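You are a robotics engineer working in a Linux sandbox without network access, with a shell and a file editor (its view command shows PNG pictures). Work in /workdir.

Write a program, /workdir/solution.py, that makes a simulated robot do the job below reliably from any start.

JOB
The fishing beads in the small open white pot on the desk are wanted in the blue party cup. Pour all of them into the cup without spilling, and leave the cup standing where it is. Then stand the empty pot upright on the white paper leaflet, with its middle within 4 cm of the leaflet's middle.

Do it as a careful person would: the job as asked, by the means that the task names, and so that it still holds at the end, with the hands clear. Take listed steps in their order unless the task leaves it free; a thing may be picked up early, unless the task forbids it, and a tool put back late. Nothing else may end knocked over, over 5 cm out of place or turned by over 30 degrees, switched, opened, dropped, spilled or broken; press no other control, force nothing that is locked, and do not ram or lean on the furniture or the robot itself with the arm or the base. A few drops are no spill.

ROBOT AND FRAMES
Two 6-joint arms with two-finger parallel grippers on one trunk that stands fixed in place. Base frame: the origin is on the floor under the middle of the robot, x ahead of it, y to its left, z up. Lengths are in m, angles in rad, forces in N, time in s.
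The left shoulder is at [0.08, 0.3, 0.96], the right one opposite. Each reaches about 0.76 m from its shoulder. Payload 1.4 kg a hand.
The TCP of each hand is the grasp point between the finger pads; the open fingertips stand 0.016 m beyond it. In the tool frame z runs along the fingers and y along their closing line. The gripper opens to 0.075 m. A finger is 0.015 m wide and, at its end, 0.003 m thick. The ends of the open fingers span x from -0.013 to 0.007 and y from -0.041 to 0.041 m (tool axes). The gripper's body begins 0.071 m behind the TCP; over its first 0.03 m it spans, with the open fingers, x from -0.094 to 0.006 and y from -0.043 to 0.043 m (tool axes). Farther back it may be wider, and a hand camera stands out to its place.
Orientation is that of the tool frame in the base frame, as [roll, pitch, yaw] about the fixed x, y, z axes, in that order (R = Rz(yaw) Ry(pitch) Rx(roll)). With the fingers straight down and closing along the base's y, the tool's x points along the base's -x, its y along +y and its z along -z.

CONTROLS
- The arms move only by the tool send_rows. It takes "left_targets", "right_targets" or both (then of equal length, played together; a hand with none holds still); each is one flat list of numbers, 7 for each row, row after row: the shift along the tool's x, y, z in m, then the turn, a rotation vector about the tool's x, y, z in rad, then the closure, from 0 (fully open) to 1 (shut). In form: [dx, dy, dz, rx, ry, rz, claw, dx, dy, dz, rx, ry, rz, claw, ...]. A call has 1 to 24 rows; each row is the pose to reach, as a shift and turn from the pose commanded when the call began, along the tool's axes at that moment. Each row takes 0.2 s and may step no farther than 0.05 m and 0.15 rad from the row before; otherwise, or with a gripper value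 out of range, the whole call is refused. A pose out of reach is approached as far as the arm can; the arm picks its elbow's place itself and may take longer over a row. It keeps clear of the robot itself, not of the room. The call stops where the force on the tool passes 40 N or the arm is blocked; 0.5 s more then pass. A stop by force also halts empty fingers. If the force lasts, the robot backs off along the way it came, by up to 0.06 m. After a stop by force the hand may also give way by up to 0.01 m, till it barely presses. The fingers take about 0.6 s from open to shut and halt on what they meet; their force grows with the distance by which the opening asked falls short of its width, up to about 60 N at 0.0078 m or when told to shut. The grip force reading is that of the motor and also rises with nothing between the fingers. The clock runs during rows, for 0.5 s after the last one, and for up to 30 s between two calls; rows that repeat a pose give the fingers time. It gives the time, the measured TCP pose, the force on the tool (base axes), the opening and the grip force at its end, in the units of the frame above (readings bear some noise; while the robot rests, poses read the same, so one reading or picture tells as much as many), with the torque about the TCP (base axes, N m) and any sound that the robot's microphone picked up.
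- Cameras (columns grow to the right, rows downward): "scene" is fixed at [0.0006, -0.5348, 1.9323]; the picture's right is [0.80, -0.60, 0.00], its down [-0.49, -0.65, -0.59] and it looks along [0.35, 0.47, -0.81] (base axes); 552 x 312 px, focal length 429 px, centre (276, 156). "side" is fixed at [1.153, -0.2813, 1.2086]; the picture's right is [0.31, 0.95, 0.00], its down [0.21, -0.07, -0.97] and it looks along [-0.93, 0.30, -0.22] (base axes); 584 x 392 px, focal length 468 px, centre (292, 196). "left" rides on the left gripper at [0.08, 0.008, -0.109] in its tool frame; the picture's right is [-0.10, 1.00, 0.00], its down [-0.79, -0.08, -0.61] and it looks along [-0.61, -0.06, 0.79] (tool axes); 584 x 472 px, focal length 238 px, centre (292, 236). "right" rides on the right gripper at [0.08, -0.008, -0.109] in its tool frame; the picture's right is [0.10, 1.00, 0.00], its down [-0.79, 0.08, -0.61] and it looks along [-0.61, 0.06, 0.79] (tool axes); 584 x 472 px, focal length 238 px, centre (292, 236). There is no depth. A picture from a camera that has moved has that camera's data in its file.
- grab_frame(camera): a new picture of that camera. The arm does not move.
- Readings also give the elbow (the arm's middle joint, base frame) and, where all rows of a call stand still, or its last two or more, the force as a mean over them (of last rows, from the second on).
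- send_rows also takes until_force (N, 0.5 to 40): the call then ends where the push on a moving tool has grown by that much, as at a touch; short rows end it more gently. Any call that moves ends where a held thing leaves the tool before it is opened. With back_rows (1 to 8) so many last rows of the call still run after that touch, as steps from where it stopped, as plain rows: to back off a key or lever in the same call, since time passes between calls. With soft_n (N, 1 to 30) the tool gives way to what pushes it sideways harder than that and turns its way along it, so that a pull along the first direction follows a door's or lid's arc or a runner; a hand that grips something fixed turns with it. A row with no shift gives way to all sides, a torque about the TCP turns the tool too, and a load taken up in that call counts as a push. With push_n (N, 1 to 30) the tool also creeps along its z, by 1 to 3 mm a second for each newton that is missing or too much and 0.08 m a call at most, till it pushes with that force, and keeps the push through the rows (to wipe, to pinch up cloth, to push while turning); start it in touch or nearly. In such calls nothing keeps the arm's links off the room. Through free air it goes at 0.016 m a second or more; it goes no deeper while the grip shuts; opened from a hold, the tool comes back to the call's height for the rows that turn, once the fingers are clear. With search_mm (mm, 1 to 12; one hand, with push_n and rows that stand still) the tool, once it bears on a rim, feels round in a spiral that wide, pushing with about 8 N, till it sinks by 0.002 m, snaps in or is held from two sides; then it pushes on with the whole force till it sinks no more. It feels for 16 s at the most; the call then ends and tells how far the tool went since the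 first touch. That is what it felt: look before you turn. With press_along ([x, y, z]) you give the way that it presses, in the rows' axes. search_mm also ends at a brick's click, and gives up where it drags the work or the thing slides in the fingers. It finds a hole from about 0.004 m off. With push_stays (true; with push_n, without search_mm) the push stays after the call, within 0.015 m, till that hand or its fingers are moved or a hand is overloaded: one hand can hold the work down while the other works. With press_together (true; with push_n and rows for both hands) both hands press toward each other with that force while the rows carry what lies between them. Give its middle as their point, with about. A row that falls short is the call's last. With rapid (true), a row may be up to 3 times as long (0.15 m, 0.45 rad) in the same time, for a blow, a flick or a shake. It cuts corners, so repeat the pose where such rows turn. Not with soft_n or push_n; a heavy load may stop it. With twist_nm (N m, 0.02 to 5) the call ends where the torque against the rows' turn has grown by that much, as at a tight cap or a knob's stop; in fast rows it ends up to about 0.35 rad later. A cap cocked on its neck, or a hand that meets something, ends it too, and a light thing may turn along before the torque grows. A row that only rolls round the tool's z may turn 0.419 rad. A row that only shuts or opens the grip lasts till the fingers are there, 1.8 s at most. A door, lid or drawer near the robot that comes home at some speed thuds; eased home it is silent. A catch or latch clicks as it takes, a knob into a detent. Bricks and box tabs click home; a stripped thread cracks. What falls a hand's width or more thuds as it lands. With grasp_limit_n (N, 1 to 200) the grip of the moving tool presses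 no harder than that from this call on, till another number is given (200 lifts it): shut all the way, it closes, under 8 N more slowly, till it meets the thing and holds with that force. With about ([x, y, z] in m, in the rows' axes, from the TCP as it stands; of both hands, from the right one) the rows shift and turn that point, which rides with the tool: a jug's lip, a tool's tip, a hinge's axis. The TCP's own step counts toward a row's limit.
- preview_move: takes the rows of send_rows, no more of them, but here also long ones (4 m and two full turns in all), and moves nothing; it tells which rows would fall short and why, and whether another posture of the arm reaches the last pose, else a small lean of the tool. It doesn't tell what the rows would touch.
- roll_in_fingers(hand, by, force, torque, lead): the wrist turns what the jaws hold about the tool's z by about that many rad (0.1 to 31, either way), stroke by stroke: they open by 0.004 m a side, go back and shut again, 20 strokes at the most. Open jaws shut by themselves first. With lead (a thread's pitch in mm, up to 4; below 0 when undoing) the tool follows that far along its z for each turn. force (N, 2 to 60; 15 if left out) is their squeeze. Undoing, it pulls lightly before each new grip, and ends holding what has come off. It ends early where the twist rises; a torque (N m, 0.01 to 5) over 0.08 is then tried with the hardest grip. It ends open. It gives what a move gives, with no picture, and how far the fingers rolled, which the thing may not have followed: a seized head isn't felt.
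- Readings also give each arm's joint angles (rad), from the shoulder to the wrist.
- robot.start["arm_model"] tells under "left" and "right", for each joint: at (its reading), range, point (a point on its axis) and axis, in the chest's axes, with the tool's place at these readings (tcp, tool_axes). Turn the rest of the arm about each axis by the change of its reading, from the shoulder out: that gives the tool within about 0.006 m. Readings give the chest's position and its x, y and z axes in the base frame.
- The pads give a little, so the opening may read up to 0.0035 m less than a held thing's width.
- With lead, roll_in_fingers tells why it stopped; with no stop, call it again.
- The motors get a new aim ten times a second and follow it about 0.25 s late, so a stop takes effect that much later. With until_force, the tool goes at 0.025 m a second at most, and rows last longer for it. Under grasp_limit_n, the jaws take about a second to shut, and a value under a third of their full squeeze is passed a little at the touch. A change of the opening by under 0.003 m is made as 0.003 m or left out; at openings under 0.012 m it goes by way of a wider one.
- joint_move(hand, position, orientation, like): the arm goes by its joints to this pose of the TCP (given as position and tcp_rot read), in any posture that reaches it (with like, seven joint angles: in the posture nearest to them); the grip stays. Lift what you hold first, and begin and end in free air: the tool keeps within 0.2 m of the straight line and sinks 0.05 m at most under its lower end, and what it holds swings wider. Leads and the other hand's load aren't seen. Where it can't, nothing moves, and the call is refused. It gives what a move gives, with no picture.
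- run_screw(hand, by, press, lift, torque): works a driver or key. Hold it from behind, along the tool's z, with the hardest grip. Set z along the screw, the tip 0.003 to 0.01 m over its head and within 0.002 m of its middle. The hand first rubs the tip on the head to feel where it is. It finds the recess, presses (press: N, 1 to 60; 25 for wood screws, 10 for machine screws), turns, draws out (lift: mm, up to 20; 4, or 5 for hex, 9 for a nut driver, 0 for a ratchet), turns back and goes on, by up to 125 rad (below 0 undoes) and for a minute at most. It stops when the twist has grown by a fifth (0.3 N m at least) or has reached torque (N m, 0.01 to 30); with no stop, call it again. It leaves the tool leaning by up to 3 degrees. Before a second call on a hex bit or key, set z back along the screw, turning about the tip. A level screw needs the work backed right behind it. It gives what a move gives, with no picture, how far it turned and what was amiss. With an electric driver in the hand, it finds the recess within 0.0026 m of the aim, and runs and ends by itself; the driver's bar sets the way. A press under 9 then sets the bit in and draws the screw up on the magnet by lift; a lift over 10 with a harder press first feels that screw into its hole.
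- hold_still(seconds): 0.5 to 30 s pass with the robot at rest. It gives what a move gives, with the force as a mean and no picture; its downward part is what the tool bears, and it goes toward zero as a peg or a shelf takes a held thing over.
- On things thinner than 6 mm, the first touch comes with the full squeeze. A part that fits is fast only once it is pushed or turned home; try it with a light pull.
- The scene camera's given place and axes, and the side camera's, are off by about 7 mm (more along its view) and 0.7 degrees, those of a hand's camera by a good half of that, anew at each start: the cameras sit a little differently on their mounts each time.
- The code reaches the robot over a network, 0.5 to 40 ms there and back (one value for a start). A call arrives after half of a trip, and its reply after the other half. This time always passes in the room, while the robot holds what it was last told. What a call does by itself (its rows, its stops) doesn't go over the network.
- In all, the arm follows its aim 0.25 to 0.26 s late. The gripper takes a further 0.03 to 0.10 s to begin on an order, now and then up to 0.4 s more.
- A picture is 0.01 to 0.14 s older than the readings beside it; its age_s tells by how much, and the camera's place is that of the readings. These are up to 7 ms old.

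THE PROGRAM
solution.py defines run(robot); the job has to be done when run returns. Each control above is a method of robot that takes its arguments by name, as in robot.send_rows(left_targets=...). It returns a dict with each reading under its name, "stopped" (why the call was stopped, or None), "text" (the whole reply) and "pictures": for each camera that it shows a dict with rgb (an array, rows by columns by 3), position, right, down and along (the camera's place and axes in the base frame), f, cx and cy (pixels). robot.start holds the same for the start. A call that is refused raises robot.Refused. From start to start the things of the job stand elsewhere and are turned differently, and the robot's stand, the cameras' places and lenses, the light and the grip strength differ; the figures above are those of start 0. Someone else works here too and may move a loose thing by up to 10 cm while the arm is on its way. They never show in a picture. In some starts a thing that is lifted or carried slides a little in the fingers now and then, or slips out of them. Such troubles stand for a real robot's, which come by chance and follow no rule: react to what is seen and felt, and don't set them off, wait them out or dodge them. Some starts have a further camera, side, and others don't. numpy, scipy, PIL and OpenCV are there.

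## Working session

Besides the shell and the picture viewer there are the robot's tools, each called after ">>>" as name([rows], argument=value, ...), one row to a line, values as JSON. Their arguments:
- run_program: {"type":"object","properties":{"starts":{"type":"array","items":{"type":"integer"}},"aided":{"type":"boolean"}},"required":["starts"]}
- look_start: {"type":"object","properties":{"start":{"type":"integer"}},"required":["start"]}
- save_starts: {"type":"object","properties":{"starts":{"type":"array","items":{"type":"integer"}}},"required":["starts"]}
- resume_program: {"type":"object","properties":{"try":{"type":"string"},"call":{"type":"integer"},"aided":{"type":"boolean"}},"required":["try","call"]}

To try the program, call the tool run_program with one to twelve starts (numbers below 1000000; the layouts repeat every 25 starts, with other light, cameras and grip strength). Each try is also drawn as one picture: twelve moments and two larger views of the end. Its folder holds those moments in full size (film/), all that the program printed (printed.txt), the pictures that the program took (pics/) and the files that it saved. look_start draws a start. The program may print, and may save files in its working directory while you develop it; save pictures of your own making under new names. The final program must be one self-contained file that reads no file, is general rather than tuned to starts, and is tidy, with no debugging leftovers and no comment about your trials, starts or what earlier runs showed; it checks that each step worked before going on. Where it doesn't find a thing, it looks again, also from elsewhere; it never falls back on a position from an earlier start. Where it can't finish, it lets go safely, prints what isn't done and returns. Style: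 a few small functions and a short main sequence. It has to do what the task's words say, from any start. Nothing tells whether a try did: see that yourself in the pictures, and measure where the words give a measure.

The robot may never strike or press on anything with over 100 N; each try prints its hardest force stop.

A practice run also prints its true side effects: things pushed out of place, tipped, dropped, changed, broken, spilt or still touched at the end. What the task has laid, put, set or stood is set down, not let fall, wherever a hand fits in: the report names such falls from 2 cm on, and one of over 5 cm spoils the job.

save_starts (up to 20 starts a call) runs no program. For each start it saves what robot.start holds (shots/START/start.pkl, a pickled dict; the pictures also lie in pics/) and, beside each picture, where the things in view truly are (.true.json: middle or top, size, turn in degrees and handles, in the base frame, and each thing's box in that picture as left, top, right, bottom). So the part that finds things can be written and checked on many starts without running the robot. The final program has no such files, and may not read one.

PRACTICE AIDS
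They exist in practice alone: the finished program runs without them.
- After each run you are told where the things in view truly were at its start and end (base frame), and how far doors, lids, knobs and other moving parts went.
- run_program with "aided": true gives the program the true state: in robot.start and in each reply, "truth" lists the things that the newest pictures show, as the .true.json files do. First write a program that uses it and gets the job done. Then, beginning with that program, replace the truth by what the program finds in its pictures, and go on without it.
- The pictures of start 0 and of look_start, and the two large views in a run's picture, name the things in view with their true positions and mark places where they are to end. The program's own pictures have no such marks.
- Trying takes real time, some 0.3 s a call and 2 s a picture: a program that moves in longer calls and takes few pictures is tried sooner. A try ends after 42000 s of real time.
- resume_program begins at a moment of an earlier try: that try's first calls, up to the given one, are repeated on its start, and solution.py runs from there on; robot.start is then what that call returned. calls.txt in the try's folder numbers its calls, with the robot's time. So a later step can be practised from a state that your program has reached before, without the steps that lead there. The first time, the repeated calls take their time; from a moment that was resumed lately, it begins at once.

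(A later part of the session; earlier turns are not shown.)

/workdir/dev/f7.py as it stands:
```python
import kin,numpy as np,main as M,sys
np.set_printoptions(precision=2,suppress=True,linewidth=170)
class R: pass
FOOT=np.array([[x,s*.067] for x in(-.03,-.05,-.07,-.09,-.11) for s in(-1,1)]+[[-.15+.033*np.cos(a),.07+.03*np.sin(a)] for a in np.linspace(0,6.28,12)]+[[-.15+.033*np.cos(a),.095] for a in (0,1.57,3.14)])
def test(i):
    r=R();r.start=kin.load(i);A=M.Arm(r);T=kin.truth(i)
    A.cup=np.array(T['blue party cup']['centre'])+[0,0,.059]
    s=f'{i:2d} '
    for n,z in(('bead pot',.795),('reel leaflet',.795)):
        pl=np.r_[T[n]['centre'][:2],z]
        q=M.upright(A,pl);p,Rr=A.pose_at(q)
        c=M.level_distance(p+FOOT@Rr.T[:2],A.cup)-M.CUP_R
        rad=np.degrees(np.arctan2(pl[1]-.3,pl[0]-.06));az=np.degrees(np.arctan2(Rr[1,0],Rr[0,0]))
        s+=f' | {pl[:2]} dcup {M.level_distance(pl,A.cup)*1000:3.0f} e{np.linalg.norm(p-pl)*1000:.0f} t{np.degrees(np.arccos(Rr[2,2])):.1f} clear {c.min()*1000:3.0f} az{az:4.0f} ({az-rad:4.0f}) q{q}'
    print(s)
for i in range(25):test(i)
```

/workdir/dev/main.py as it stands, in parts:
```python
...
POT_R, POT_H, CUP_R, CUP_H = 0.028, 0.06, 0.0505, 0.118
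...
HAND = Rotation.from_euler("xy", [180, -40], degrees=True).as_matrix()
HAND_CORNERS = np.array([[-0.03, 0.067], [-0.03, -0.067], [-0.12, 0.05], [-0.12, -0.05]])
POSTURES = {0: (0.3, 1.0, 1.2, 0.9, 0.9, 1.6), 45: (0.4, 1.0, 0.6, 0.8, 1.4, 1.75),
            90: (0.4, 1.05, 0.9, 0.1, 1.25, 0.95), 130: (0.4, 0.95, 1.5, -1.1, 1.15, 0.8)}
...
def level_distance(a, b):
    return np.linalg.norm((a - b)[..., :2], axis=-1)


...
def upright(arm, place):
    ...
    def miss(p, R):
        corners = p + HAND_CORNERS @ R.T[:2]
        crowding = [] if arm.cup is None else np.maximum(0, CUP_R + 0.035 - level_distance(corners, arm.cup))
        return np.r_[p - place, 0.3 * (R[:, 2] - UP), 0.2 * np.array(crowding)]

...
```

```bash
cd /workdir/dev; python3 - <<'E'
s=open('main.py').read()
s=s.replace("""HAND_CORNERS = np.array([[-0.03, 0.067], [-0.03, -0.067], [-0.12, 0.05], [-0.12, -0.05]])
""","""HAND_BORDER = np.array([[-0.03, -0.067], [-0.12, -0.067], [-0.03, 0.067], [-0.06, 0.067], [-0.09, 0.067],
                        [-0.12, 0.095], [-0.15, 0.1], [-0.18, 0.095]])
""")
s=s.replace("""        corners = p + HAND_CORNERS @ R.T[:2]
        crowding = [] if arm.cup is None else np.maximum(0, CUP_R + 0.035 - level_distance(corners, arm.cup))
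""","""        border = p + HAND_BORDER @ R.T[:2]
        crowding = [] if arm.cup is None else np.maximum(0, CUP_R + 0.05 - level_distance(border, arm.cup))
""")
s=s.replace("0.2 * np.array(crowding)]","0.1 * np.array(crowding)]")
s=s.replace("POSTURES = {0: (0.3, 1.0, 1.2, 0.9, 0.9, 1.6)","POSTURES = {0: (0.3, 1.0, 1.2, 0.8, 0.9, 1.75)")
open('main.py','w').write(s)
E
python3 f7.py
```

```text
 0  | [0.44 0.02] dcup 147 e0 t0.0 clear  30 az-102 ( -65) q[0.33 0.9  1.59 0.55 0.88 1.74] | [0.54 0.15] dcup 152 e0 t0.0 clear 128 az -88 ( -71) q[0.02 1.06 1.25 0.79 0.87 1.64]
 1  | [ 0.46 -0.06] dcup 182 e0 t0.0 clear  43 az-110 ( -68) q[0.47 1.19 0.99 0.86 0.88 1.73] | [0.58 0.05] dcup 129 e0 t0.0 clear  84 az -93 ( -67) q[0.21 1.36 0.64 1.01 0.88 1.78]
 2  | [ 0.41 -0.02] dcup 207 e0 t0.0 clear  46 az-111 ( -69) q[0.44 0.94 1.49 0.65 0.87 1.66] | [0.51 0.12] dcup 164 e0 t0.0 clear 100 az -95 ( -73) q[0.09 1.02 1.34 0.78 0.87 1.58]
 3  | [0.38 0.  ] dcup 146 e0 t0.0 clear  38 az-110 ( -67) q[0.42 0.83 1.72 0.53 0.87 1.66] | [0.51 0.12] dcup 171 e0 t0.0 clear 153 az -95 ( -73) q[0.09 1.02 1.34 0.78 0.87 1.58]
 4  | [ 0.44 -0.06] dcup 176 e0 t0.0 clear  35 az-107 ( -64) q[0.49 1.04 1.3  0.65 0.89 1.81] | [0.54 0.08] dcup 144 e0 t0.0 clear  97 az -95 ( -71) q[0.16 1.16 1.04 0.88 0.87 1.66]
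 5  | [ 0.5  -0.03] dcup 150 e0 t0.0 clear  41 az-106 ( -69) q[0.38 1.23 0.91 0.91 0.88 1.71] | [0.61 0.08] dcup 161 e0 t0.0 clear 149 az -84 ( -62) q[0.15 1.38 0.6  0.95 0.9  1.89]
 6  | [0.45 0.01] dcup 220 e0 t0.0 clear  66 az-110 ( -73) q[0.35 1.02 1.33 0.78 0.87 1.58] | [0.58 0.12] dcup 136 e0 t0.0 clear  85 az -90 ( -70) q[0.08 1.25 0.86 0.95 0.88 1.69]
 7  | [ 0.42 -0.03] dcup 194 e0 t0.0 clear  48 az-113 ( -70) q[0.45 1.   1.36 0.73 0.87 1.64] | [0.54 0.08] dcup 138 e0 t0.0 clear  91 az -95 ( -71) q[0.16 1.16 1.04 0.88 0.87 1.66]
 8  | [0.47 0.02] dcup 146 e1 t0.0 clear  24 az -95 ( -61) q[0.33 0.92 1.55 0.49 0.9  1.87] | [0.54 0.15] dcup 134 e0 t0.0 clear  96 az -88 ( -71) q[0.02 1.06 1.25 0.79 0.87 1.64]
 9  | [ 0.43 -0.05] dcup 171 e0 t0.0 clear  34 az-105 ( -62) q[0.48 0.98 1.43 0.56 0.89 1.85] | [0.54 0.08] dcup 126 e0 t0.0 clear  84 az -95 ( -71) q[0.16 1.16 1.04 0.88 0.87 1.66]
10  | [ 0.4  -0.01] dcup 130 e0 t0.0 clear  19 az-104 ( -62) q[0.44 0.83 1.73 0.43 0.89 1.82] | [0.51 0.12] dcup 159 e0 t0.0 clear 138 az -95 ( -73) q[0.09 1.02 1.34 0.78 0.87 1.58]
11  | [ 0.4 -0. ] dcup 205 e0 t0.0 clear  80 az-118 ( -77) q[0.42 0.97 1.44 0.8  0.88 1.47] | [0.54 0.08] dcup 152 e0 t0.0 clear 117 az -95 ( -71) q[0.16 1.16 1.04 0.88 0.87 1.66]
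12  | [ 0.49 -0.  ] dcup 193 e0 t0.0 clear  56 az-106 ( -71) q[0.34 1.16 1.06 0.87 0.87 1.66] | [0.58 0.12] dcup 157 e0 t0.0 clear 100 az -90 ( -70) q[0.08 1.25 0.87 0.95 0.88 1.69]
13  | [0.38 0.01] dcup 202 e0 t0.0 clear  47 az-115 ( -73) q[0.41 0.87 1.64 0.65 0.87 1.54] | [0.51 0.12] dcup 137 e0 t0.0 clear  87 az -95 ( -73) q[0.09 1.02 1.34 0.78 0.87 1.58]
14  | [ 0.46 -0.05] dcup 176 e0 t0.0 clear  32 az-104 ( -62) q[0.46 1.04 1.3  0.62 0.89 1.85] | [0.54 0.08] dcup 135 e0 t0.0 clear  77 az -95 ( -71) q[0.16 1.16 1.04 0.88 0.87 1.66]
15  | [ 0.41 -0.02] dcup 217 e0 t0.0 clear  51 az-116 ( -73) q[0.44 1.01 1.35 0.78 0.87 1.56] | [0.54 0.08] dcup 135 e0 t0.0 clear  77 az -95 ( -71) q[0.16 1.16 1.04 0.88 0.87 1.66]
16  | [ 0.4 -0. ] dcup 241 e0 t0.0 clear  82 az-118 ( -76) q[0.42 0.98 1.42 0.8  0.87 1.48] | [0.54 0.08] dcup 150 e0 t0.0 clear  89 az -95 ( -71) q[0.16 1.16 1.04 0.88 0.87 1.66]
17  | [ 0.47 -0.  ] dcup 137 e0 t0.0 clear  27 az-102 ( -66) q[0.36 1.03 1.31 0.67 0.88 1.77] | [0.58 0.12] dcup 154 e0 t0.0 clear 133 az -90 ( -70) q[0.08 1.25 0.87 0.95 0.88 1.69]
18  | [0.45 0.02] dcup 136 e0 t0.0 clear  22 az -99 ( -63) q[0.33 0.91 1.56 0.52 0.89 1.8 ] | [0.54 0.15] dcup 153 e0 t0.0 clear 128 az -88 ( -71) q[0.02 1.06 1.25 0.78 0.87 1.64]
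19  | [ 0.45 -0.03] dcup 141 e0 t0.0 clear  23 az-104 ( -63) q[0.44 0.99 1.4  0.6  0.89 1.81] | [0.54 0.08] dcup 135 e0 t0.0 clear 104 az -95 ( -71) q[0.16 1.16 1.04 0.88 0.87 1.66]
20  | [ 0.45 -0.06] dcup 169 e0 t0.0 clear  30 az-101 ( -59) q[0.48 1.01 1.37 0.54 0.91 1.93] | [0.54 0.08] dcup 128 e0 t0.0 clear  76 az -95 ( -71) q[0.16 1.16 1.04 0.88 0.87 1.66]
21  | [ 0.42 -0.01] dcup 127 e1 t0.0 clear  15 az-101 ( -60) q[0.41 0.85 1.68 0.43 0.89 1.86] | [0.51 0.12] dcup 149 e0 t0.0 clear 119 az -95 ( -73) q[0.09 1.02 1.34 0.78 0.87 1.58]
22  | [ 0.43 -0.04] dcup 239 e0 t0.0 clear  87 az-113 ( -71) q[0.46 1.05 1.28 0.77 0.87 1.64] | [0.58 0.05] dcup 136 e0 t0.0 clear  80 az -93 ( -67) q[0.21 1.36 0.64 1.01 0.88 1.78]
23  | [ 0.43 -0.03] dcup 165 e0 t0.0 clear  47 az-112 ( -70) q[0.43 1.02 1.34 0.74 0.87 1.64] | [0.54 0.08] dcup 157 e0 t0.0 clear 125 az -95 ( -71) q[0.16 1.16 1.04 0.88 0.87 1.66]
24  | [0.39 0.01] dcup 180 e0 t0.0 clear  47 az-114 ( -73) q[0.39 0.89 1.59 0.69 0.87 1.52] | [0.51 0.12] dcup 138 e0 t0.0 clear  95 az -95 ( -73) q[0.09 1.02 1.34 0.78 0.87 1.58]
```

```bash
cd /workdir; cat dev/main.py dev/shim.py > solution.py; python3 -c "import solution"
```

```text
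(no output)
```

>>> run_program(starts=[133,139,110,121,120,113,117,118,119,124], aided=true)

```text
start 133: the program ran to its end; ended at 99 s after 74 calls; force stops 0; side effects: none; picture: runs/010_start133/film.png
truly, at the start (base frame, m): bead pot middle [0.468, 0.017, 0.79], turned -151.0 degrees; blue party cup middle [0.612, 0.038, 0.822], turned 29.0 degrees; reel leaflet middle [0.541, 0.152, 0.761], turned -45.0 degrees; humidity dial middle [0.359, 0.503, 0.798], turned to 0.0 degrees (shut 0.0, open 180.0); silver swivel middle [0.67, 0.211, 0.813], turned -66.0 degrees; silver swivel middle [0.688, 0.225, 0.813], turned -65.0 degrees; clear swivel box lid middle [0.704, 0.217, 0.827], turned to -0.0 degrees (shut 0.0, open 110.0); clear swivel box middle [0.707, 0.22, 0.816], turned -51.0 degrees; black reel case lid middle [0.703, 0.205, 0.805], turned to -0.0 degrees (shut 0.0, open 110.0); black reel case middle [0.705, 0.207, 0.781], turned -41.0 degrees; tan stone middle [0.639, -0.082, 0.778], turned -25.0 degrees; control key middle [0.684, -0.112, 0.783], slid to -0.0 (shut 0.0, open 0.003); alt key middle [0.709, -0.136, 0.783], slid to -0.0 (shut 0.0, open 0.003); left shift key middle [0.701, -0.097, 0.783], slid to -0.0 (shut 0.0, open 0.003); z key middle [0.723, -0.119, 0.783], slid to -0.0 (shut 0.0, open 0.003); x key middle [0.736, -0.133, 0.783], slid to -0.0 (shut 0.0, open 0.003)
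truly, at the end (base frame, m): bead pot middle [0.553, 0.144, 0.791], turned -154.0 degrees; blue party cup middle [0.612, 0.038, 0.822], turned 29.0 degrees; reel leaflet middle [0.541, 0.152, 0.761], turned -45.0 degrees; silver swivel middle [0.67, 0.211, 0.813], turned -66.0 degrees; silver swivel middle [0.688, 0.225, 0.813], turned -65.0 degrees; clear swivel box lid middle [0.704, 0.217, 0.827], turned to -0.0 degrees (shut 0.0, open 110.0); gold swivel middle [0.693, 0.182, 0.813], turned -46.0 degrees; silver swivel middle [0.706, 0.242, 0.812], turned -42.0 degrees; clear swivel box middle [0.707, 0.22, 0.816], turned -51.0 degrees; black reel case lid middle [0.703, 0.205, 0.805], turned to -0.0 degrees (shut 0.0, open 110.0); gold swivel middle [0.713, 0.197, 0.813], turned -50.0 degrees; silver swivel middle [0.719, 0.255, 0.812], turned -49.0 degrees; gold swivel middle [0.728, 0.212, 0.813], turned -54.0 degrees; black reel case middle [0.705, 0.207, 0.781], turned -41.0 degrees; gold swivel middle [0.746, 0.224, 0.812], turned -57.0 degrees; humidity dial middle [0.359, 0.503, 0.798], turned to 0.0 degrees (shut 0.0, open 180.0)
truly, parts that move: humidity dial turns from 0 (shut) to 180 (open) degrees: 0 at the start, 0 to 0 on the way, 0 at the end; clear swivel box lid turns from 0 (shut) to 110 (open) degrees: -0 at the start, -0 to -0 on the way, -0 at the end; black reel case lid turns from 0 (shut) to 110 (open) degrees: -0 at the start, -0 to -0 on the way, -0 at the end; control key slides from 0 (shut) to 3 (open) mm: -0 at the start, -0 to -0 on the way, -0 at the end; alt key slides from 0 (shut) to 3 (open) mm: -0 at the start, -0 to -0 on the way, -0 at the end; left shift key slides from 0 (shut) to 3 (open) mm: -0 at the start, -0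 to -0 on the way, -0 at the end; z key slides from 0 (shut) to 3 (open) mm: -0 at the start, -0 to -0 on the way, -0 at the end; x key slides from 0 (shut) to 3 (open) mm: -0 at the start, -0 to -0 on the way, -0 at the end
Done.

start 139: the program ran to its end; ended at 101 s after 77 calls; force stops 0; side effects: none; picture: runs/010_start139/film.png
truly, at the start (base frame, m): bead pot middle [0.455, -0.05, 0.79], turned -169.0 degrees; blue party cup middle [0.629, -0.021, 0.822], turned -45.0 degrees; reel leaflet middle [0.541, 0.081, 0.761], turned -45.0 degrees; humidity dial middle [0.359, 0.433, 0.798], turned to 0.0 degrees (shut 0.0, open 180.0); tan stone middle [0.639, -0.152, 0.778], turned -25.0 degrees; silver swivel middle [0.67, 0.14, 0.813], turned -66.0 degrees; control key middle [0.684, -0.182, 0.783], slid to -0.0 (shut 0.0, open 0.003); silver swivel middle [0.688, 0.154, 0.813], turned -65.0 degrees; alt key middle [0.709, -0.207, 0.783], slid to -0.0 (shut 0.0, open 0.003); silver swivel middle [0.706, 0.171, 0.812], turned -42.0 degrees; left shift key middle [0.701, -0.168, 0.783], slid to -0.0 (shut 0.0, open 0.003); clear swivel box lid middle [0.704, 0.146, 0.827], turned to -0.0 degrees (shut 0.0, open 110.0); clear swivel box middle [0.707, 0.149, 0.816], turned -51.0 degrees; black reel case lid middle [0.703, 0.134, 0.805], turned to -0.0 degrees (shut 0.0, open 110.0); z key middle [0.723, -0.19, 0.783], slid to -0.0 (shut 0.0, open 0.003); gold swivel middle [0.693, 0.111, 0.813], turned -46.0 degrees
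truly, at the end (base frame, m): bead pot middle [0.557, 0.097, 0.791], turned -159.0 degrees; blue party cup middle [0.629, -0.021, 0.822], turned -45.0 degrees; reel leaflet middle [0.541, 0.081, 0.761], turned -45.0 degrees; silver swivel middle [0.67, 0.14, 0.813], turned -66.0 degrees; silver swivel middle [0.688, 0.154, 0.813], turned -65.0 degrees; clear swivel box lid middle [0.704, 0.146, 0.827], turned to -0.0 degrees (shut 0.0, open 110.0); humidity dial middle [0.359, 0.433, 0.798], turned to 0.0 degrees (shut 0.0, open 180.0); silver swivel middle [0.706, 0.171, 0.812], turned -42.0 degrees; silver swivel middle [0.719, 0.184, 0.812], turned -49.0 degrees; clear swivel box middle [0.707, 0.149, 0.816], turned -51.0 degrees; gold swivel middle [0.693, 0.111, 0.813], turned -46.0 degrees; black reel case lid middle [0.703, 0.134, 0.805], turned to -0.0 degrees (shut 0.0, open 110.0); tan stone middle [0.639, -0.152, 0.778], turned -25.0 degrees; gold swivel middle [0.713, 0.127, 0.813], turned -50.0 degrees; gold swivel middle [0.728, 0.142, 0.813], turned -54.0 degrees; black reel case middle [0.705, 0.137, 0.781], turned -41.0 degrees
truly, parts that move: humidity dial turns from 0 (shut) to 180 (open) degrees: 0 at the start, 0 to 0 on the way, 0 at the end; control key slides from 0 (shut) to 3 (open) mm: -0 at the start, -0 to -0 on the way, -0 at the end; alt key slides from 0 (shut) to 3 (open) mm: -0 at the start, -0 to -0 on the way, -0 at the end; left shift key slides from 0 (shut) to 3 (open) mm: -0 at the start, -0 to -0 on the way, -0 at the end; clear swivel box lid turns from 0 (shut) to 110 (open) degrees: -0 at the start, -0 to -0 on the way, -0 at the end; black reel case lid turns from 0 (shut) to 110 (open) degrees: -0 at the start, -0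 to -0 on the way, -0 at the end; z key slides from 0 (shut) to 3 (open) mm: -0 at the start, -0 to -0 on the way, -0 at the end; caps key slides from 0 (shut) to 3 (open) mm: -0 at the start, -0 to -0 on the way, -0 at the end
Done.

start 110: the program ran to its end; ended at 102 s after 75 calls; force stops 0; side effects: none; picture: runs/010_start110/film.png
truly, at the start (base frame, m): bead pot middle [0.399, -0.01, 0.79], turned -129.0 degrees; blue party cup middle [0.525, -0.041, 0.822], turned 137.0 degrees; reel leaflet middle [0.506, 0.117, 0.761], turned -45.0 degrees; humidity dial middle [0.324, 0.468, 0.798], turned to 0.0 degrees (shut 0.0, open 180.0); tan stone middle [0.603, -0.117, 0.778], turned -25.0 degrees; silver swivel middle [0.67, 0.206, 0.812], turned -42.0 degrees; clear swivel box lid middle [0.669, 0.182, 0.827], turned to -0.0 degrees (shut 0.0, open 110.0); silver swivel middle [0.684, 0.219, 0.812], turned -49.0 degrees; clear swivel box middle [0.672, 0.184, 0.816], turned -51.0 degrees; control key middle [0.649, -0.147, 0.783], slid to -0.0 (shut 0.0, open 0.003); black reel case lid middle [0.668, 0.17, 0.805], turned to -0.0 degrees (shut 0.0, open 110.0); alt key middle [0.674, -0.172, 0.783], slid to -0.0 (shut 0.0, open 0.003); black reel case middle [0.67, 0.172, 0.781], turned -41.0 degrees; left shift key middle [0.665, -0.132, 0.783], slid to -0.0 (shut 0.0, open 0.003); z key middle [0.687, -0.154, 0.783], slid to -0.0 (shut 0.0, open 0.003); x key middle [0.701, -0.168, 0.783], slid to -0.0 (shut 0.0, open 0.003)
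truly, at the end (base frame, m): bead pot middle [0.505, 0.116, 0.791], turned -120.0 degrees; blue party cup middle [0.525, -0.041, 0.822], turned 137.0 degrees; reel leaflet middle [0.506, 0.117, 0.761], turned -45.0 degrees; humidity dial middle [0.324, 0.468, 0.798], turned to 0.0 degrees (shut 0.0, open 180.0); silver swivel middle [0.635, 0.175, 0.813], turned -66.0 degrees; silver swivel middle [0.653, 0.19, 0.813], turned -65.0 degrees; silver swivel middle [0.67, 0.206, 0.812], turned -42.0 degrees; silver swivel middle [0.684, 0.219, 0.812], turned -49.0 degrees; tan stone middle [0.603, -0.117, 0.778], turned -25.0 degrees; clear swivel box lid middle [0.669, 0.182, 0.827], turned to -0.0 degrees (shut 0.0, open 110.0); clear swivel box middle [0.672, 0.184, 0.816], turned -51.0 degrees; control key middle [0.649, -0.147, 0.783], slid to -0.0 (shut 0.0, open 0.003); black reel case lid middle [0.668, 0.17, 0.805], turned to -0.0 degrees (shut 0.0, open 110.0); gold swivel middle [0.658, 0.146, 0.813], turned -46.0 degrees; alt key middle [0.674, -0.172, 0.783], slid to -0.0 (shut 0.0, open 0.003); gold swivel middle [0.678, 0.162, 0.813], turned -50.0 degrees
truly, parts that move: humidity dial turns from 0 (shut) to 180 (open) degrees: 0 at the start, 0 to 0 on the way, 0 at the end; clear swivel box lid turns from 0 (shut) to 110 (open) degrees: -0 at the start, -0 to -0 on the way, -0 at the end; control key slides from 0 (shut) to 3 (open) mm: -0 at the start, -0 to -0 on the way, -0 at the end; black reel case lid turns from 0 (shut) to 110 (open) degrees: -0 at the start, -0 to -0 on the way, -0 at the end; alt key slides from 0 (shut) to 3 (open) mm: -0 at the start, -0 to -0 on the way, -0 at the end; left shift key slides from 0 (shut) to 3 (open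) mm: -0 at the start, -0 to -0 on the way, -0 at the end; z key slides from 0 (shut) to 3 (open) mm: -0 at the start, -0 to -0 on the way, -0 at the end; x key slides from 0 (shut) to 3 (open) mm: -0 at the start, -0 to -0 on the way, -0 at the end
Done.

start 121: the program ran to its end; ended at 100 s after 70 calls; force stops 0; side effects: none; picture: runs/010_start121/film.png
truly, at the start (base frame, m): bead pot middle [0.422, -0.006, 0.79], turned 11.0 degrees; blue party cup middle [0.547, -0.026, 0.822], turned -138.0 degrees; reel leaflet middle [0.506, 0.117, 0.761], turned -45.0 degrees; humidity dial middle [0.324, 0.468, 0.798], turned to 0.0 degrees (shut 0.0, open 180.0); clear swivel box lid middle [0.669, 0.182, 0.827], turned to -0.0 degrees (shut 0.0, open 110.0); clear swivel box middle [0.672, 0.184, 0.816], turned -51.0 degrees; black reel case lid middle [0.668, 0.17, 0.805], turned to -0.0 degrees (shut 0.0, open 110.0); black reel case middle [0.67, 0.172, 0.781], turned -41.0 degrees; alt key middle [0.674, -0.172, 0.783], slid to -0.0 (shut 0.0, open 0.003); z key middle [0.687, -0.154, 0.783], slid to -0.0 (shut 0.0, open 0.003); x key middle [0.701, -0.168, 0.783], slid to -0.0 (shut 0.0, open 0.003); caps key middle [0.677, -0.116, 0.783], slid to -0.0 (shut 0.0, open 0.003); c key middle [0.715, -0.182, 0.783], slid to -0.0 (shut 0.0, open 0.003); space key middle [0.732, -0.23, 0.783], slid to -0.0 (shut 0.0, open 0.003); v key middle [0.729, -0.196, 0.783], slid to -0.0 (shut 0.0, open 0.003); tab key middle [0.689, -0.1, 0.783], slid to -0.0 (shut 0.0, open 0.003)
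truly, at the end (base frame, m): bead pot middle [0.511, 0.124, 0.791], turned 16.0 degrees; blue party cup middle [0.547, -0.026, 0.822], turned -138.0 degrees; reel leaflet middle [0.506, 0.117, 0.761], turned -45.0 degrees; humidity dial middle [0.324, 0.468, 0.798], turned to 0.0 degrees (shut 0.0, open 180.0); silver swivel middle [0.635, 0.175, 0.813], turned -66.0 degrees; silver swivel middle [0.653, 0.19, 0.813], turned -65.0 degrees; silver swivel middle [0.67, 0.206, 0.812], turned -42.0 degrees; silver swivel middle [0.684, 0.219, 0.812], turned -49.0 degrees; clear swivel box lid middle [0.669, 0.182, 0.827], turned to -0.0 degrees (shut 0.0, open 110.0); clear swivel box middle [0.672, 0.184, 0.816], turned -51.0 degrees; black reel case lid middle [0.668, 0.17, 0.805], turned to -0.0 degrees (shut 0.0, open 110.0); gold swivel middle [0.658, 0.146, 0.813], turned -46.0 degrees; gold swivel middle [0.678, 0.162, 0.813], turned -50.0 degrees; gold swivel middle [0.693, 0.177, 0.813], turned -54.0 degrees; gold swivel middle [0.711, 0.189, 0.812], turned -57.0 degrees; black reel case middle [0.67, 0.172, 0.781], turned -41.0 degrees
truly, parts that move: humidity dial turns from 0 (shut) to 180 (open) degrees: 0 at the start, 0 to 0 on the way, 0 at the end; clear swivel box lid turns from 0 (shut) to 110 (open) degrees: -0 at the start, -0 to -0 on the way, -0 at the end; black reel case lid turns from 0 (shut) to 110 (open) degrees: -0 at the start, -0 to -0 on the way, -0 at the end; alt key slides from 0 (shut) to 3 (open) mm: -0 at the start, -0 to -0 on the way, -0 at the end; z key slides from 0 (shut) to 3 (open) mm: -0 at the start, -0 to -0 on the way, -0 at the end; x key slides from 0 (shut) to 3 (open) mm: -0 at the start, -0 to -0 on the way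, -0 at the end; caps key slides from 0 (shut) to 3 (open) mm: -0 at the start, -0 to -0 on the way, -0 at the end; c key slides from 0 (shut) to 3 (open) mm: -0 at the start, -0 to -0 on the way, -0 at the end
Done.

start 120: the program ran to its end; ended at 99 s after 76 calls; force stops 0; side effects: none; picture: runs/010_start120/film.png
truly, at the start (base frame, m): bead pot middle [0.453, -0.055, 0.79], turned 98.0 degrees; blue party cup middle [0.619, -0.021, 0.822], turned -38.0 degrees; reel leaflet middle [0.541, 0.081, 0.761], turned -45.0 degrees; humidity dial middle [0.359, 0.433, 0.798], turned to 0.0 degrees (shut 0.0, open 180.0); tan stone middle [0.639, -0.152, 0.778], turned -25.0 degrees; silver swivel middle [0.67, 0.14, 0.813], turned -66.0 degrees; control key middle [0.684, -0.182, 0.783], slid to -0.0 (shut 0.0, open 0.003); silver swivel middle [0.688, 0.154, 0.813], turned -65.0 degrees; alt key middle [0.709, -0.207, 0.783], slid to -0.0 (shut 0.0, open 0.003); clear swivel box lid middle [0.704, 0.146, 0.827], turned to -0.0 degrees (shut 0.0, open 110.0); left shift key middle [0.701, -0.168, 0.783], slid to -0.0 (shut 0.0, open 0.003); clear swivel box middle [0.707, 0.149, 0.816], turned -51.0 degrees; black reel case lid middle [0.703, 0.134, 0.805], turned to -0.0 degrees (shut 0.0, open 110.0); z key middle [0.723, -0.19, 0.783], slid to -0.0 (shut 0.0, open 0.003); caps key middle [0.713, -0.151, 0.783], slid to -0.0 (shut 0.0, open 0.003); black reel case middle [0.705, 0.137, 0.781], turned -41.0 degrees
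truly, at the end (base frame, m): bead pot middle [0.541, 0.083, 0.791], turned 105.0 degrees; blue party cup middle [0.619, -0.021, 0.822], turned -37.0 degrees; reel leaflet middle [0.541, 0.081, 0.761], turned -45.0 degrees; silver swivel middle [0.67, 0.14, 0.813], turned -66.0 degrees; silver swivel middle [0.688, 0.154, 0.813], turned -65.0 degrees; humidity dial middle [0.359, 0.433, 0.798], turned to 0.0 degrees (shut 0.0, open 180.0); clear swivel box lid middle [0.704, 0.146, 0.827], turned to -0.0 degrees (shut 0.0, open 110.0); silver swivel middle [0.706, 0.171, 0.812], turned -42.0 degrees; silver swivel middle [0.719, 0.184, 0.812], turned -49.0 degrees; clear swivel box middle [0.707, 0.149, 0.816], turned -51.0 degrees; gold swivel middle [0.693, 0.111, 0.813], turned -46.0 degrees; black reel case lid middle [0.703, 0.134, 0.805], turned to -0.0 degrees (shut 0.0, open 110.0); tan stone middle [0.639, -0.152, 0.778], turned -25.0 degrees; gold swivel middle [0.713, 0.127, 0.813], turned -50.0 degrees; gold swivel middle [0.728, 0.142, 0.813], turned -54.0 degrees; black reel case middle [0.705, 0.137, 0.781], turned -41.0 degrees
truly, parts that move: humidity dial turns from 0 (shut) to 180 (open) degrees: 0 at the start, 0 to 0 on the way, 0 at the end; control key slides from 0 (shut) to 3 (open) mm: -0 at the start, -0 to -0 on the way, -0 at the end; alt key slides from 0 (shut) to 3 (open) mm: -0 at the start, -0 to -0 on the way, -0 at the end; clear swivel box lid turns from 0 (shut) to 110 (open) degrees: -0 at the start, -0 to -0 on the way, -0 at the end; left shift key slides from 0 (shut) to 3 (open) mm: -0 at the start, -0 to -0 on the way, -0 at the end; black reel case lid turns from 0 (shut) to 110 (open) degrees: -0 at the start, -0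 to -0 on the way, -0 at the end; z key slides from 0 (shut) to 3 (open) mm: -0 at the start, -0 to -0 on the way, -0 at the end; caps key slides from 0 (shut) to 3 (open) mm: -0 at the start, -0 to -0 on the way, -0 at the end
Done.

start 113: the program ran to its end; ended at 96 s after 71 calls; force stops 0; side effects: none; picture: runs/010_start113/film.png
truly, at the start (base frame, m): bead pot middle [0.381, 0.009, 0.79], turned -35.0 degrees; blue party cup middle [0.583, 0.004, 0.822], turned -59.0 degrees; reel leaflet middle [0.506, 0.117, 0.761], turned -45.0 degrees; humidity dial middle [0.324, 0.468, 0.798], turned to 0.0 degrees (shut 0.0, open 180.0); silver swivel middle [0.635, 0.175, 0.813], turned -66.0 degrees; tan stone middle [0.603, -0.117, 0.778], turned -25.0 degrees; clear swivel box lid middle [0.669, 0.182, 0.827], turned to -0.0 degrees (shut 0.0, open 110.0); clear swivel box middle [0.672, 0.184, 0.816], turned -51.0 degrees; black reel case lid middle [0.668, 0.17, 0.805], turned to -0.0 degrees (shut 0.0, open 110.0); black reel case middle [0.67, 0.172, 0.781], turned -41.0 degrees; alt key middle [0.674, -0.172, 0.783], slid to -0.0 (shut 0.0, open 0.003); left shift key middle [0.665, -0.132, 0.783], slid to -0.0 (shut 0.0, open 0.003); x key middle [0.701, -0.168, 0.783], slid to -0.0 (shut 0.0, open 0.003); c key middle [0.715, -0.182, 0.783], slid to -0.0 (shut 0.0, open 0.003); space key middle [0.732, -0.23, 0.783], slid to -0.0 (shut 0.0, open 0.003); v key middle [0.729, -0.196, 0.783], slid to -0.0 (shut 0.0, open 0.003)
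truly, at the end (base frame, m): bead pot middle [0.515, 0.121, 0.791], turned -15.0 degrees; blue party cup middle [0.583, 0.004, 0.822], turned -59.0 degrees; reel leaflet middle [0.506, 0.117, 0.761], turned -45.0 degrees; silver swivel middle [0.635, 0.175, 0.813], turned -66.0 degrees; silver swivel middle [0.653, 0.19, 0.813], turned -65.0 degrees; clear swivel box lid middle [0.669, 0.182, 0.827], turned to -0.0 degrees (shut 0.0, open 110.0); silver swivel middle [0.67, 0.206, 0.812], turned -42.0 degrees; clear swivel box middle [0.672, 0.184, 0.816], turned -51.0 degrees; gold swivel middle [0.658, 0.146, 0.813], turned -46.0 degrees; silver swivel middle [0.684, 0.219, 0.812], turned -49.0 degrees; black reel case lid middle [0.668, 0.17, 0.805], turned to -0.0 degrees (shut 0.0, open 110.0); gold swivel middle [0.678, 0.162, 0.813], turned -50.0 degrees; gold swivel middle [0.693, 0.177, 0.813], turned -54.0 degrees; black reel case middle [0.67, 0.172, 0.781], turned -41.0 degrees; gold swivel middle [0.711, 0.189, 0.812], turned -57.0 degrees; tan stone middle [0.603, -0.117, 0.778], turned -25.0 degrees
truly, parts that move: humidity dial turns from 0 (shut) to 180 (open) degrees: 0 at the start, 0 to 0 on the way, 0 at the end; clear swivel box lid turns from 0 (shut) to 110 (open) degrees: -0 at the start, -0 to -0 on the way, -0 at the end; black reel case lid turns from 0 (shut) to 110 (open) degrees: -0 at the start, -0 to -0 on the way, -0 at the end; alt key slides from 0 (shut) to 3 (open) mm: -0 at the start, -0 to -0 on the way, -0 at the end; left shift key slides from 0 (shut) to 3 (open) mm: -0 at the start, -0 to -0 on the way, -0 at the end; x key slides from 0 (shut) to 3 (open) mm: -0 at the start, -0 to -0 on the way, -0 at the end; c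 key slides from 0 (shut) to 3 (open) mm: -0 at the start, -0 to -0 on the way, -0 at the end; space key slides from 0 (shut) to 3 (open) mm: -0 at the start, -0 to -0 on the way, -0 at the end
Done.

start 117: the program ran to its end; ended at 100 s after 72 calls; force stops 0; side effects: none; picture: runs/010_start117/film.png
truly, at the start (base frame, m): bead pot middle [0.475, -0.003, 0.79], turned -88.0 degrees; blue party cup middle [0.609, -0.033, 0.822], turned -117.0 degrees; reel leaflet middle [0.576, 0.117, 0.761], turned -45.0 degrees; humidity dial middle [0.395, 0.468, 0.798], turned to 0.0 degrees (shut 0.0, open 180.0); silver swivel middle [0.706, 0.175, 0.813], turned -66.0 degrees; tan stone middle [0.674, -0.117, 0.778], turned -25.0 degrees; clear swivel box lid middle [0.74, 0.182, 0.827], turned to -0.0 degrees (shut 0.0, open 110.0); control key middle [0.72, -0.147, 0.783], slid to -0.0 (shut 0.0, open 0.003); clear swivel box middle [0.743, 0.184, 0.816], turned -51.0 degrees; gold swivel middle [0.728, 0.146, 0.813], turned -46.0 degrees; silver swivel middle [0.754, 0.219, 0.812], turned -49.0 degrees; black reel case lid middle [0.739, 0.17, 0.805], turned to -0.0 degrees (shut 0.0, open 110.0); dehumidifier power button middle [0.225, 0.624, 0.796], slid to -0.0 (shut 0.0, open 0.003); alt key middle [0.745, -0.172, 0.783], slid to -0.0 (shut 0.0, open 0.003); black reel case middle [0.74, 0.172, 0.781], turned -41.0 degrees; gold swivel middle [0.748, 0.162, 0.813], turned -50.0 degrees
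truly, at the end (base frame, m): bead pot middle [0.564, 0.113, 0.791], turned -76.0 degrees; blue party cup middle [0.609, -0.033, 0.822], turned -117.0 degrees; reel leaflet middle [0.576, 0.117, 0.761], turned -45.0 degrees; silver swivel middle [0.706, 0.175, 0.813], turned -66.0 degrees; humidity dial middle [0.395, 0.468, 0.798], turned to 0.0 degrees (shut 0.0, open 180.0); silver swivel middle [0.724, 0.19, 0.813], turned -65.0 degrees; clear swivel box lid middle [0.74, 0.182, 0.827], turned to -0.0 degrees (shut 0.0, open 110.0); silver swivel middle [0.741, 0.206, 0.812], turned -42.0 degrees; gold swivel middle [0.728, 0.146, 0.813], turned -46.0 degrees; clear swivel box middle [0.743, 0.184, 0.816], turned -51.0 degrees; black reel case lid middle [0.739, 0.17, 0.805], turned to -0.0 degrees (shut 0.0, open 110.0); silver swivel middle [0.754, 0.219, 0.812], turned -49.0 degrees; gold swivel middle [0.748, 0.162, 0.813], turned -50.0 degrees; gold swivel middle [0.763, 0.177, 0.813], turned -54.0 degrees; black reel case middle [0.74, 0.172, 0.781], turned -41.0 degrees; tan stone middle [0.674, -0.117, 0.778], turned -25.0 degrees
truly, parts that move: humidity dial turns from 0 (shut) to 180 (open) degrees: 0 at the start, 0 to 0 on the way, 0 at the end; clear swivel box lid turns from 0 (shut) to 110 (open) degrees: -0 at the start, -0 to -0 on the way, -0 at the end; control key slides from 0 (shut) to 3 (open) mm: -0 at the start, -0 to -0 on the way, -0 at the end; black reel case lid turns from 0 (shut) to 110 (open) degrees: -0 at the start, -0 to -0 on the way, -0 at the end; dehumidifier power button slides from 0 (shut) to 3 (open) mm: -0 at the start, -0 to -0 on the way, -0 at the end; alt key slides from 0 (shut) to 3 (open) mm: -0 at the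 start, -0 to -0 on the way, -0 at the end; left shift key slides from 0 (shut) to 3 (open) mm: -0 at the start, -0 to -0 on the way, -0 at the end; z key slides from 0 (shut) to 3 (open) mm: -0 at the start, -0 to -0 on the way, -0 at the end
Done.

start 118: the program ran to its end; ended at 95 s after 70 calls; force stops 0; side effects: none; picture: runs/010_start118/film.png
truly, at the start (base frame, m): bead pot middle [0.454, 0.018, 0.79], turned -45.0 degrees; blue party cup middle [0.59, 0.007, 0.822], turned 39.0 degrees; reel leaflet middle [0.541, 0.152, 0.761], turned -45.0 degrees; humidity dial middle [0.359, 0.503, 0.798], turned to 0.0 degrees (shut 0.0, open 180.0); silver swivel middle [0.67, 0.211, 0.813], turned -66.0 degrees; silver swivel middle [0.688, 0.225, 0.813], turned -65.0 degrees; clear swivel box lid middle [0.704, 0.217, 0.827], turned to -0.0 degrees (shut 0.0, open 110.0); clear swivel box middle [0.707, 0.22, 0.816], turned -51.0 degrees; black reel case lid middle [0.703, 0.205, 0.805], turned to -0.0 degrees (shut 0.0, open 110.0); black reel case middle [0.705, 0.207, 0.781], turned -41.0 degrees; alt key middle [0.709, -0.136, 0.783], slid to -0.0 (shut 0.0, open 0.003); x key middle [0.736, -0.133, 0.783], slid to -0.0 (shut 0.0, open 0.003); space key middle [0.767, -0.194, 0.783], slid to -0.0 (shut 0.0, open 0.003); v key middle [0.764, -0.16, 0.783], slid to -0.0 (shut 0.0, open 0.003); b key middle [0.778, -0.174, 0.783], slid to -0.0 (shut 0.0, open 0.003); d key middle [0.76, -0.128, 0.783], slid to -0.0 (shut 0.0, open 0.003)
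truly, at the end (base frame, m): bead pot middle [0.539, 0.144, 0.791], turned -51.0 degrees; blue party cup middle [0.59, 0.007, 0.822], turned 39.0 degrees; reel leaflet middle [0.541, 0.152, 0.761], turned -45.0 degrees; silver swivel middle [0.67, 0.211, 0.813], turned -66.0 degrees; silver swivel middle [0.688, 0.225, 0.813], turned -65.0 degrees; clear swivel box lid middle [0.704, 0.217, 0.827], turned to -0.0 degrees (shut 0.0, open 110.0); gold swivel middle [0.693, 0.182, 0.813], turned -46.0 degrees; silver swivel middle [0.706, 0.242, 0.812], turned -42.0 degrees; clear swivel box middle [0.707, 0.22, 0.816], turned -51.0 degrees; black reel case lid middle [0.703, 0.205, 0.805], turned to -0.0 degrees (shut 0.0, open 110.0); gold swivel middle [0.713, 0.197, 0.813], turned -50.0 degrees; silver swivel middle [0.719, 0.255, 0.812], turned -49.0 degrees; gold swivel middle [0.728, 0.212, 0.813], turned -54.0 degrees; black reel case middle [0.705, 0.207, 0.781], turned -41.0 degrees; gold swivel middle [0.746, 0.224, 0.812], turned -57.0 degrees; humidity dial middle [0.359, 0.503, 0.798], turned to 0.0 degrees (shut 0.0, open 180.0)
truly, parts that move: humidity dial turns from 0 (shut) to 180 (open) degrees: 0 at the start, 0 to 0 on the way, 0 at the end; clear swivel box lid turns from 0 (shut) to 110 (open) degrees: -0 at the start, -0 to -0 on the way, -0 at the end; black reel case lid turns from 0 (shut) to 110 (open) degrees: -0 at the start, -0 to -0 on the way, -0 at the end; alt key slides from 0 (shut) to 3 (open) mm: -0 at the start, -0 to -0 on the way, -0 at the end; x key slides from 0 (shut) to 3 (open) mm: -0 at the start, -0 to -0 on the way, -0 at the end; space key slides from 0 (shut) to 3 (open) mm: -0 at the start, -0 to -0 on the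 way, -0 at the end; v key slides from 0 (shut) to 3 (open) mm: -0 at the start, -0 to -0 on the way, -0 at the end; b key slides from 0 (shut) to 3 (open) mm: -0 at the start, -0 to -0 on the way, -0 at the end
Done.

start 119: the program ran to its end; ended at 122 s after 100 calls; force stops 0; side effects: none; picture: runs/010_start119/film.png
truly, at the start (base frame, m): bead pot middle [0.445, -0.033, 0.79], turned -98.0 degrees; blue party cup middle [0.585, -0.047, 0.822], turned -50.0 degrees; reel leaflet middle [0.541, 0.081, 0.761], turned -45.0 degrees; humidity dial middle [0.359, 0.433, 0.798], turned to 0.0 degrees (shut 0.0, open 180.0); tan stone middle [0.639, -0.152, 0.778], turned -25.0 degrees; silver swivel middle [0.67, 0.14, 0.813], turned -66.0 degrees; control key middle [0.684, -0.182, 0.783], slid to -0.0 (shut 0.0, open 0.003); alt key middle [0.709, -0.207, 0.783], slid to -0.0 (shut 0.0, open 0.003); left shift key middle [0.701, -0.168, 0.783], slid to -0.0 (shut 0.0, open 0.003); clear swivel box lid middle [0.704, 0.146, 0.827], turned to -0.0 degrees (shut 0.0, open 110.0); clear swivel box middle [0.707, 0.149, 0.816], turned -51.0 degrees; z key middle [0.723, -0.19, 0.783], slid to -0.0 (shut 0.0, open 0.003); black reel case lid middle [0.703, 0.134, 0.805], turned to -0.0 degrees (shut 0.0, open 110.0); caps key middle [0.713, -0.151, 0.783], slid to -0.0 (shut 0.0, open 0.003); x key middle [0.736, -0.203, 0.783], slid to -0.0 (shut 0.0, open 0.003); black reel case middle [0.705, 0.137, 0.781], turned -41.0 degrees
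truly, at the end (base frame, m): bead pot middle [0.532, 0.077, 0.791], turned -95.0 degrees; blue party cup middle [0.585, -0.047, 0.822], turned -50.0 degrees; reel leaflet middle [0.541, 0.081, 0.761], turned -45.0 degrees; silver swivel middle [0.67, 0.14, 0.813], turned -66.0 degrees; silver swivel middle [0.688, 0.154, 0.813], turned -65.0 degrees; humidity dial middle [0.359, 0.433, 0.798], turned to 0.0 degrees (shut 0.0, open 180.0); clear swivel box lid middle [0.704, 0.146, 0.827], turned to -0.0 degrees (shut 0.0, open 110.0); silver swivel middle [0.706, 0.171, 0.812], turned -42.0 degrees; silver swivel middle [0.719, 0.184, 0.812], turned -49.0 degrees; clear swivel box middle [0.707, 0.149, 0.816], turned -51.0 degrees; gold swivel middle [0.693, 0.111, 0.813], turned -46.0 degrees; black reel case lid middle [0.703, 0.134, 0.805], turned to -0.0 degrees (shut 0.0, open 110.0); tan stone middle [0.639, -0.152, 0.778], turned -25.0 degrees; gold swivel middle [0.713, 0.127, 0.813], turned -50.0 degrees; gold swivel middle [0.728, 0.142, 0.813], turned -54.0 degrees; black reel case middle [0.705, 0.137, 0.781], turned -41.0 degrees
truly, parts that move: humidity dial turns from 0 (shut) to 180 (open) degrees: 0 at the start, 0 to 0 on the way, 0 at the end; control key slides from 0 (shut) to 3 (open) mm: -0 at the start, -0 to -0 on the way, -0 at the end; alt key slides from 0 (shut) to 3 (open) mm: -0 at the start, -0 to -0 on the way, -0 at the end; left shift key slides from 0 (shut) to 3 (open) mm: -0 at the start, -0 to -0 on the way, -0 at the end; clear swivel box lid turns from 0 (shut) to 110 (open) degrees: -0 at the start, -0 to -0 on the way, -0 at the end; z key slides from 0 (shut) to 3 (open) mm: -0 at the start, -0 to -0 on the way, -0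 at the end; black reel case lid turns from 0 (shut) to 110 (open) degrees: -0 at the start, -0 to -0 on the way, -0 at the end; caps key slides from 0 (shut) to 3 (open) mm: -0 at the start, -0 to -0 on the way, -0 at the end
Starting over: the pot has slid in the fingers
Done.

start 124: the program ran to its end; ended at 99 s after 71 calls; force stops 0; side effects: none; picture: runs/010_start124/film.png
truly, at the start (base frame, m): bead pot middle [0.392, 0.014, 0.79], turned 117.0 degrees; blue party cup middle [0.571, -0.005, 0.822], turned 46.0 degrees; reel leaflet middle [0.506, 0.117, 0.761], turned -45.0 degrees; humidity dial middle [0.324, 0.468, 0.798], turned to 0.0 degrees (shut 0.0, open 180.0); tan stone middle [0.603, -0.117, 0.778], turned -25.0 degrees; silver swivel middle [0.67, 0.206, 0.812], turned -42.0 degrees; clear swivel box lid middle [0.669, 0.182, 0.827], turned to -0.0 degrees (shut 0.0, open 110.0); clear swivel box middle [0.672, 0.184, 0.816], turned -51.0 degrees; black reel case lid middle [0.668, 0.17, 0.805], turned to -0.0 degrees (shut 0.0, open 110.0); black reel case middle [0.67, 0.172, 0.781], turned -41.0 degrees; space key middle [0.732, -0.23, 0.783], slid to -0.0 (shut 0.0, open 0.003); v key middle [0.729, -0.196, 0.783], slid to -0.0 (shut 0.0, open 0.003); desk mat middle [0.746, -0.23, 0.761], turned -45.0 degrees; wireless keyboard middle [0.764, -0.205, 0.77], turned -45.0 degrees; shift key middle [0.815, -0.281, 0.783], slid to -0.0 (shut 0.0, open 0.003)
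truly, at the end (base frame, m): bead pot middle [0.508, 0.123, 0.791], turned 132.0 degrees; blue party cup middle [0.571, -0.005, 0.822], turned 46.0 degrees; reel leaflet middle [0.506, 0.117, 0.761], turned -45.0 degrees; humidity dial middle [0.324, 0.468, 0.798], turned to 0.0 degrees (shut 0.0, open 180.0); silver swivel middle [0.635, 0.175, 0.813], turned -66.0 degrees; silver swivel middle [0.653, 0.19, 0.813], turned -65.0 degrees; silver swivel middle [0.67, 0.206, 0.812], turned -42.0 degrees; silver swivel middle [0.684, 0.219, 0.812], turned -49.0 degrees; clear swivel box lid middle [0.669, 0.182, 0.827], turned to -0.0 degrees (shut 0.0, open 110.0); tan stone middle [0.603, -0.117, 0.778], turned -25.0 degrees; clear swivel box middle [0.672, 0.184, 0.816], turned -51.0 degrees; black reel case lid middle [0.668, 0.17, 0.805], turned to -0.0 degrees (shut 0.0, open 110.0); gold swivel middle [0.658, 0.146, 0.813], turned -46.0 degrees; gold swivel middle [0.678, 0.162, 0.813], turned -50.0 degrees; gold swivel middle [0.693, 0.177, 0.813], turned -54.0 degrees; gold swivel middle [0.711, 0.189, 0.812], turned -57.0 degrees
truly, parts that move: humidity dial turns from 0 (shut) to 180 (open) degrees: 0 at the start, 0 to 0 on the way, 0 at the end; clear swivel box lid turns from 0 (shut) to 110 (open) degrees: -0 at the start, -0 to -0 on the way, -0 at the end; black reel case lid turns from 0 (shut) to 110 (open) degrees: -0 at the start, -0 to -0 on the way, -0 at the end; space key slides from 0 (shut) to 3 (open) mm: -0 at the start, -0 to -0 on the way, -0 at the end; v key slides from 0 (shut) to 3 (open) mm: -0 at the start, -0 to -0 on the way, -0 at the end; shift key slides from 0 (shut) to 3 (open) mm: -0 at the start, -0 to -0 on the way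, -0 at the end; control key slides from 0 (shut) to 3 (open) mm: -0 at the start, -0 to -0 on the way, -0 at the end; alt key slides from 0 (shut) to 3 (open) mm: -0 at the start, -0 to -0 on the way, -0 at the end
Done.
```

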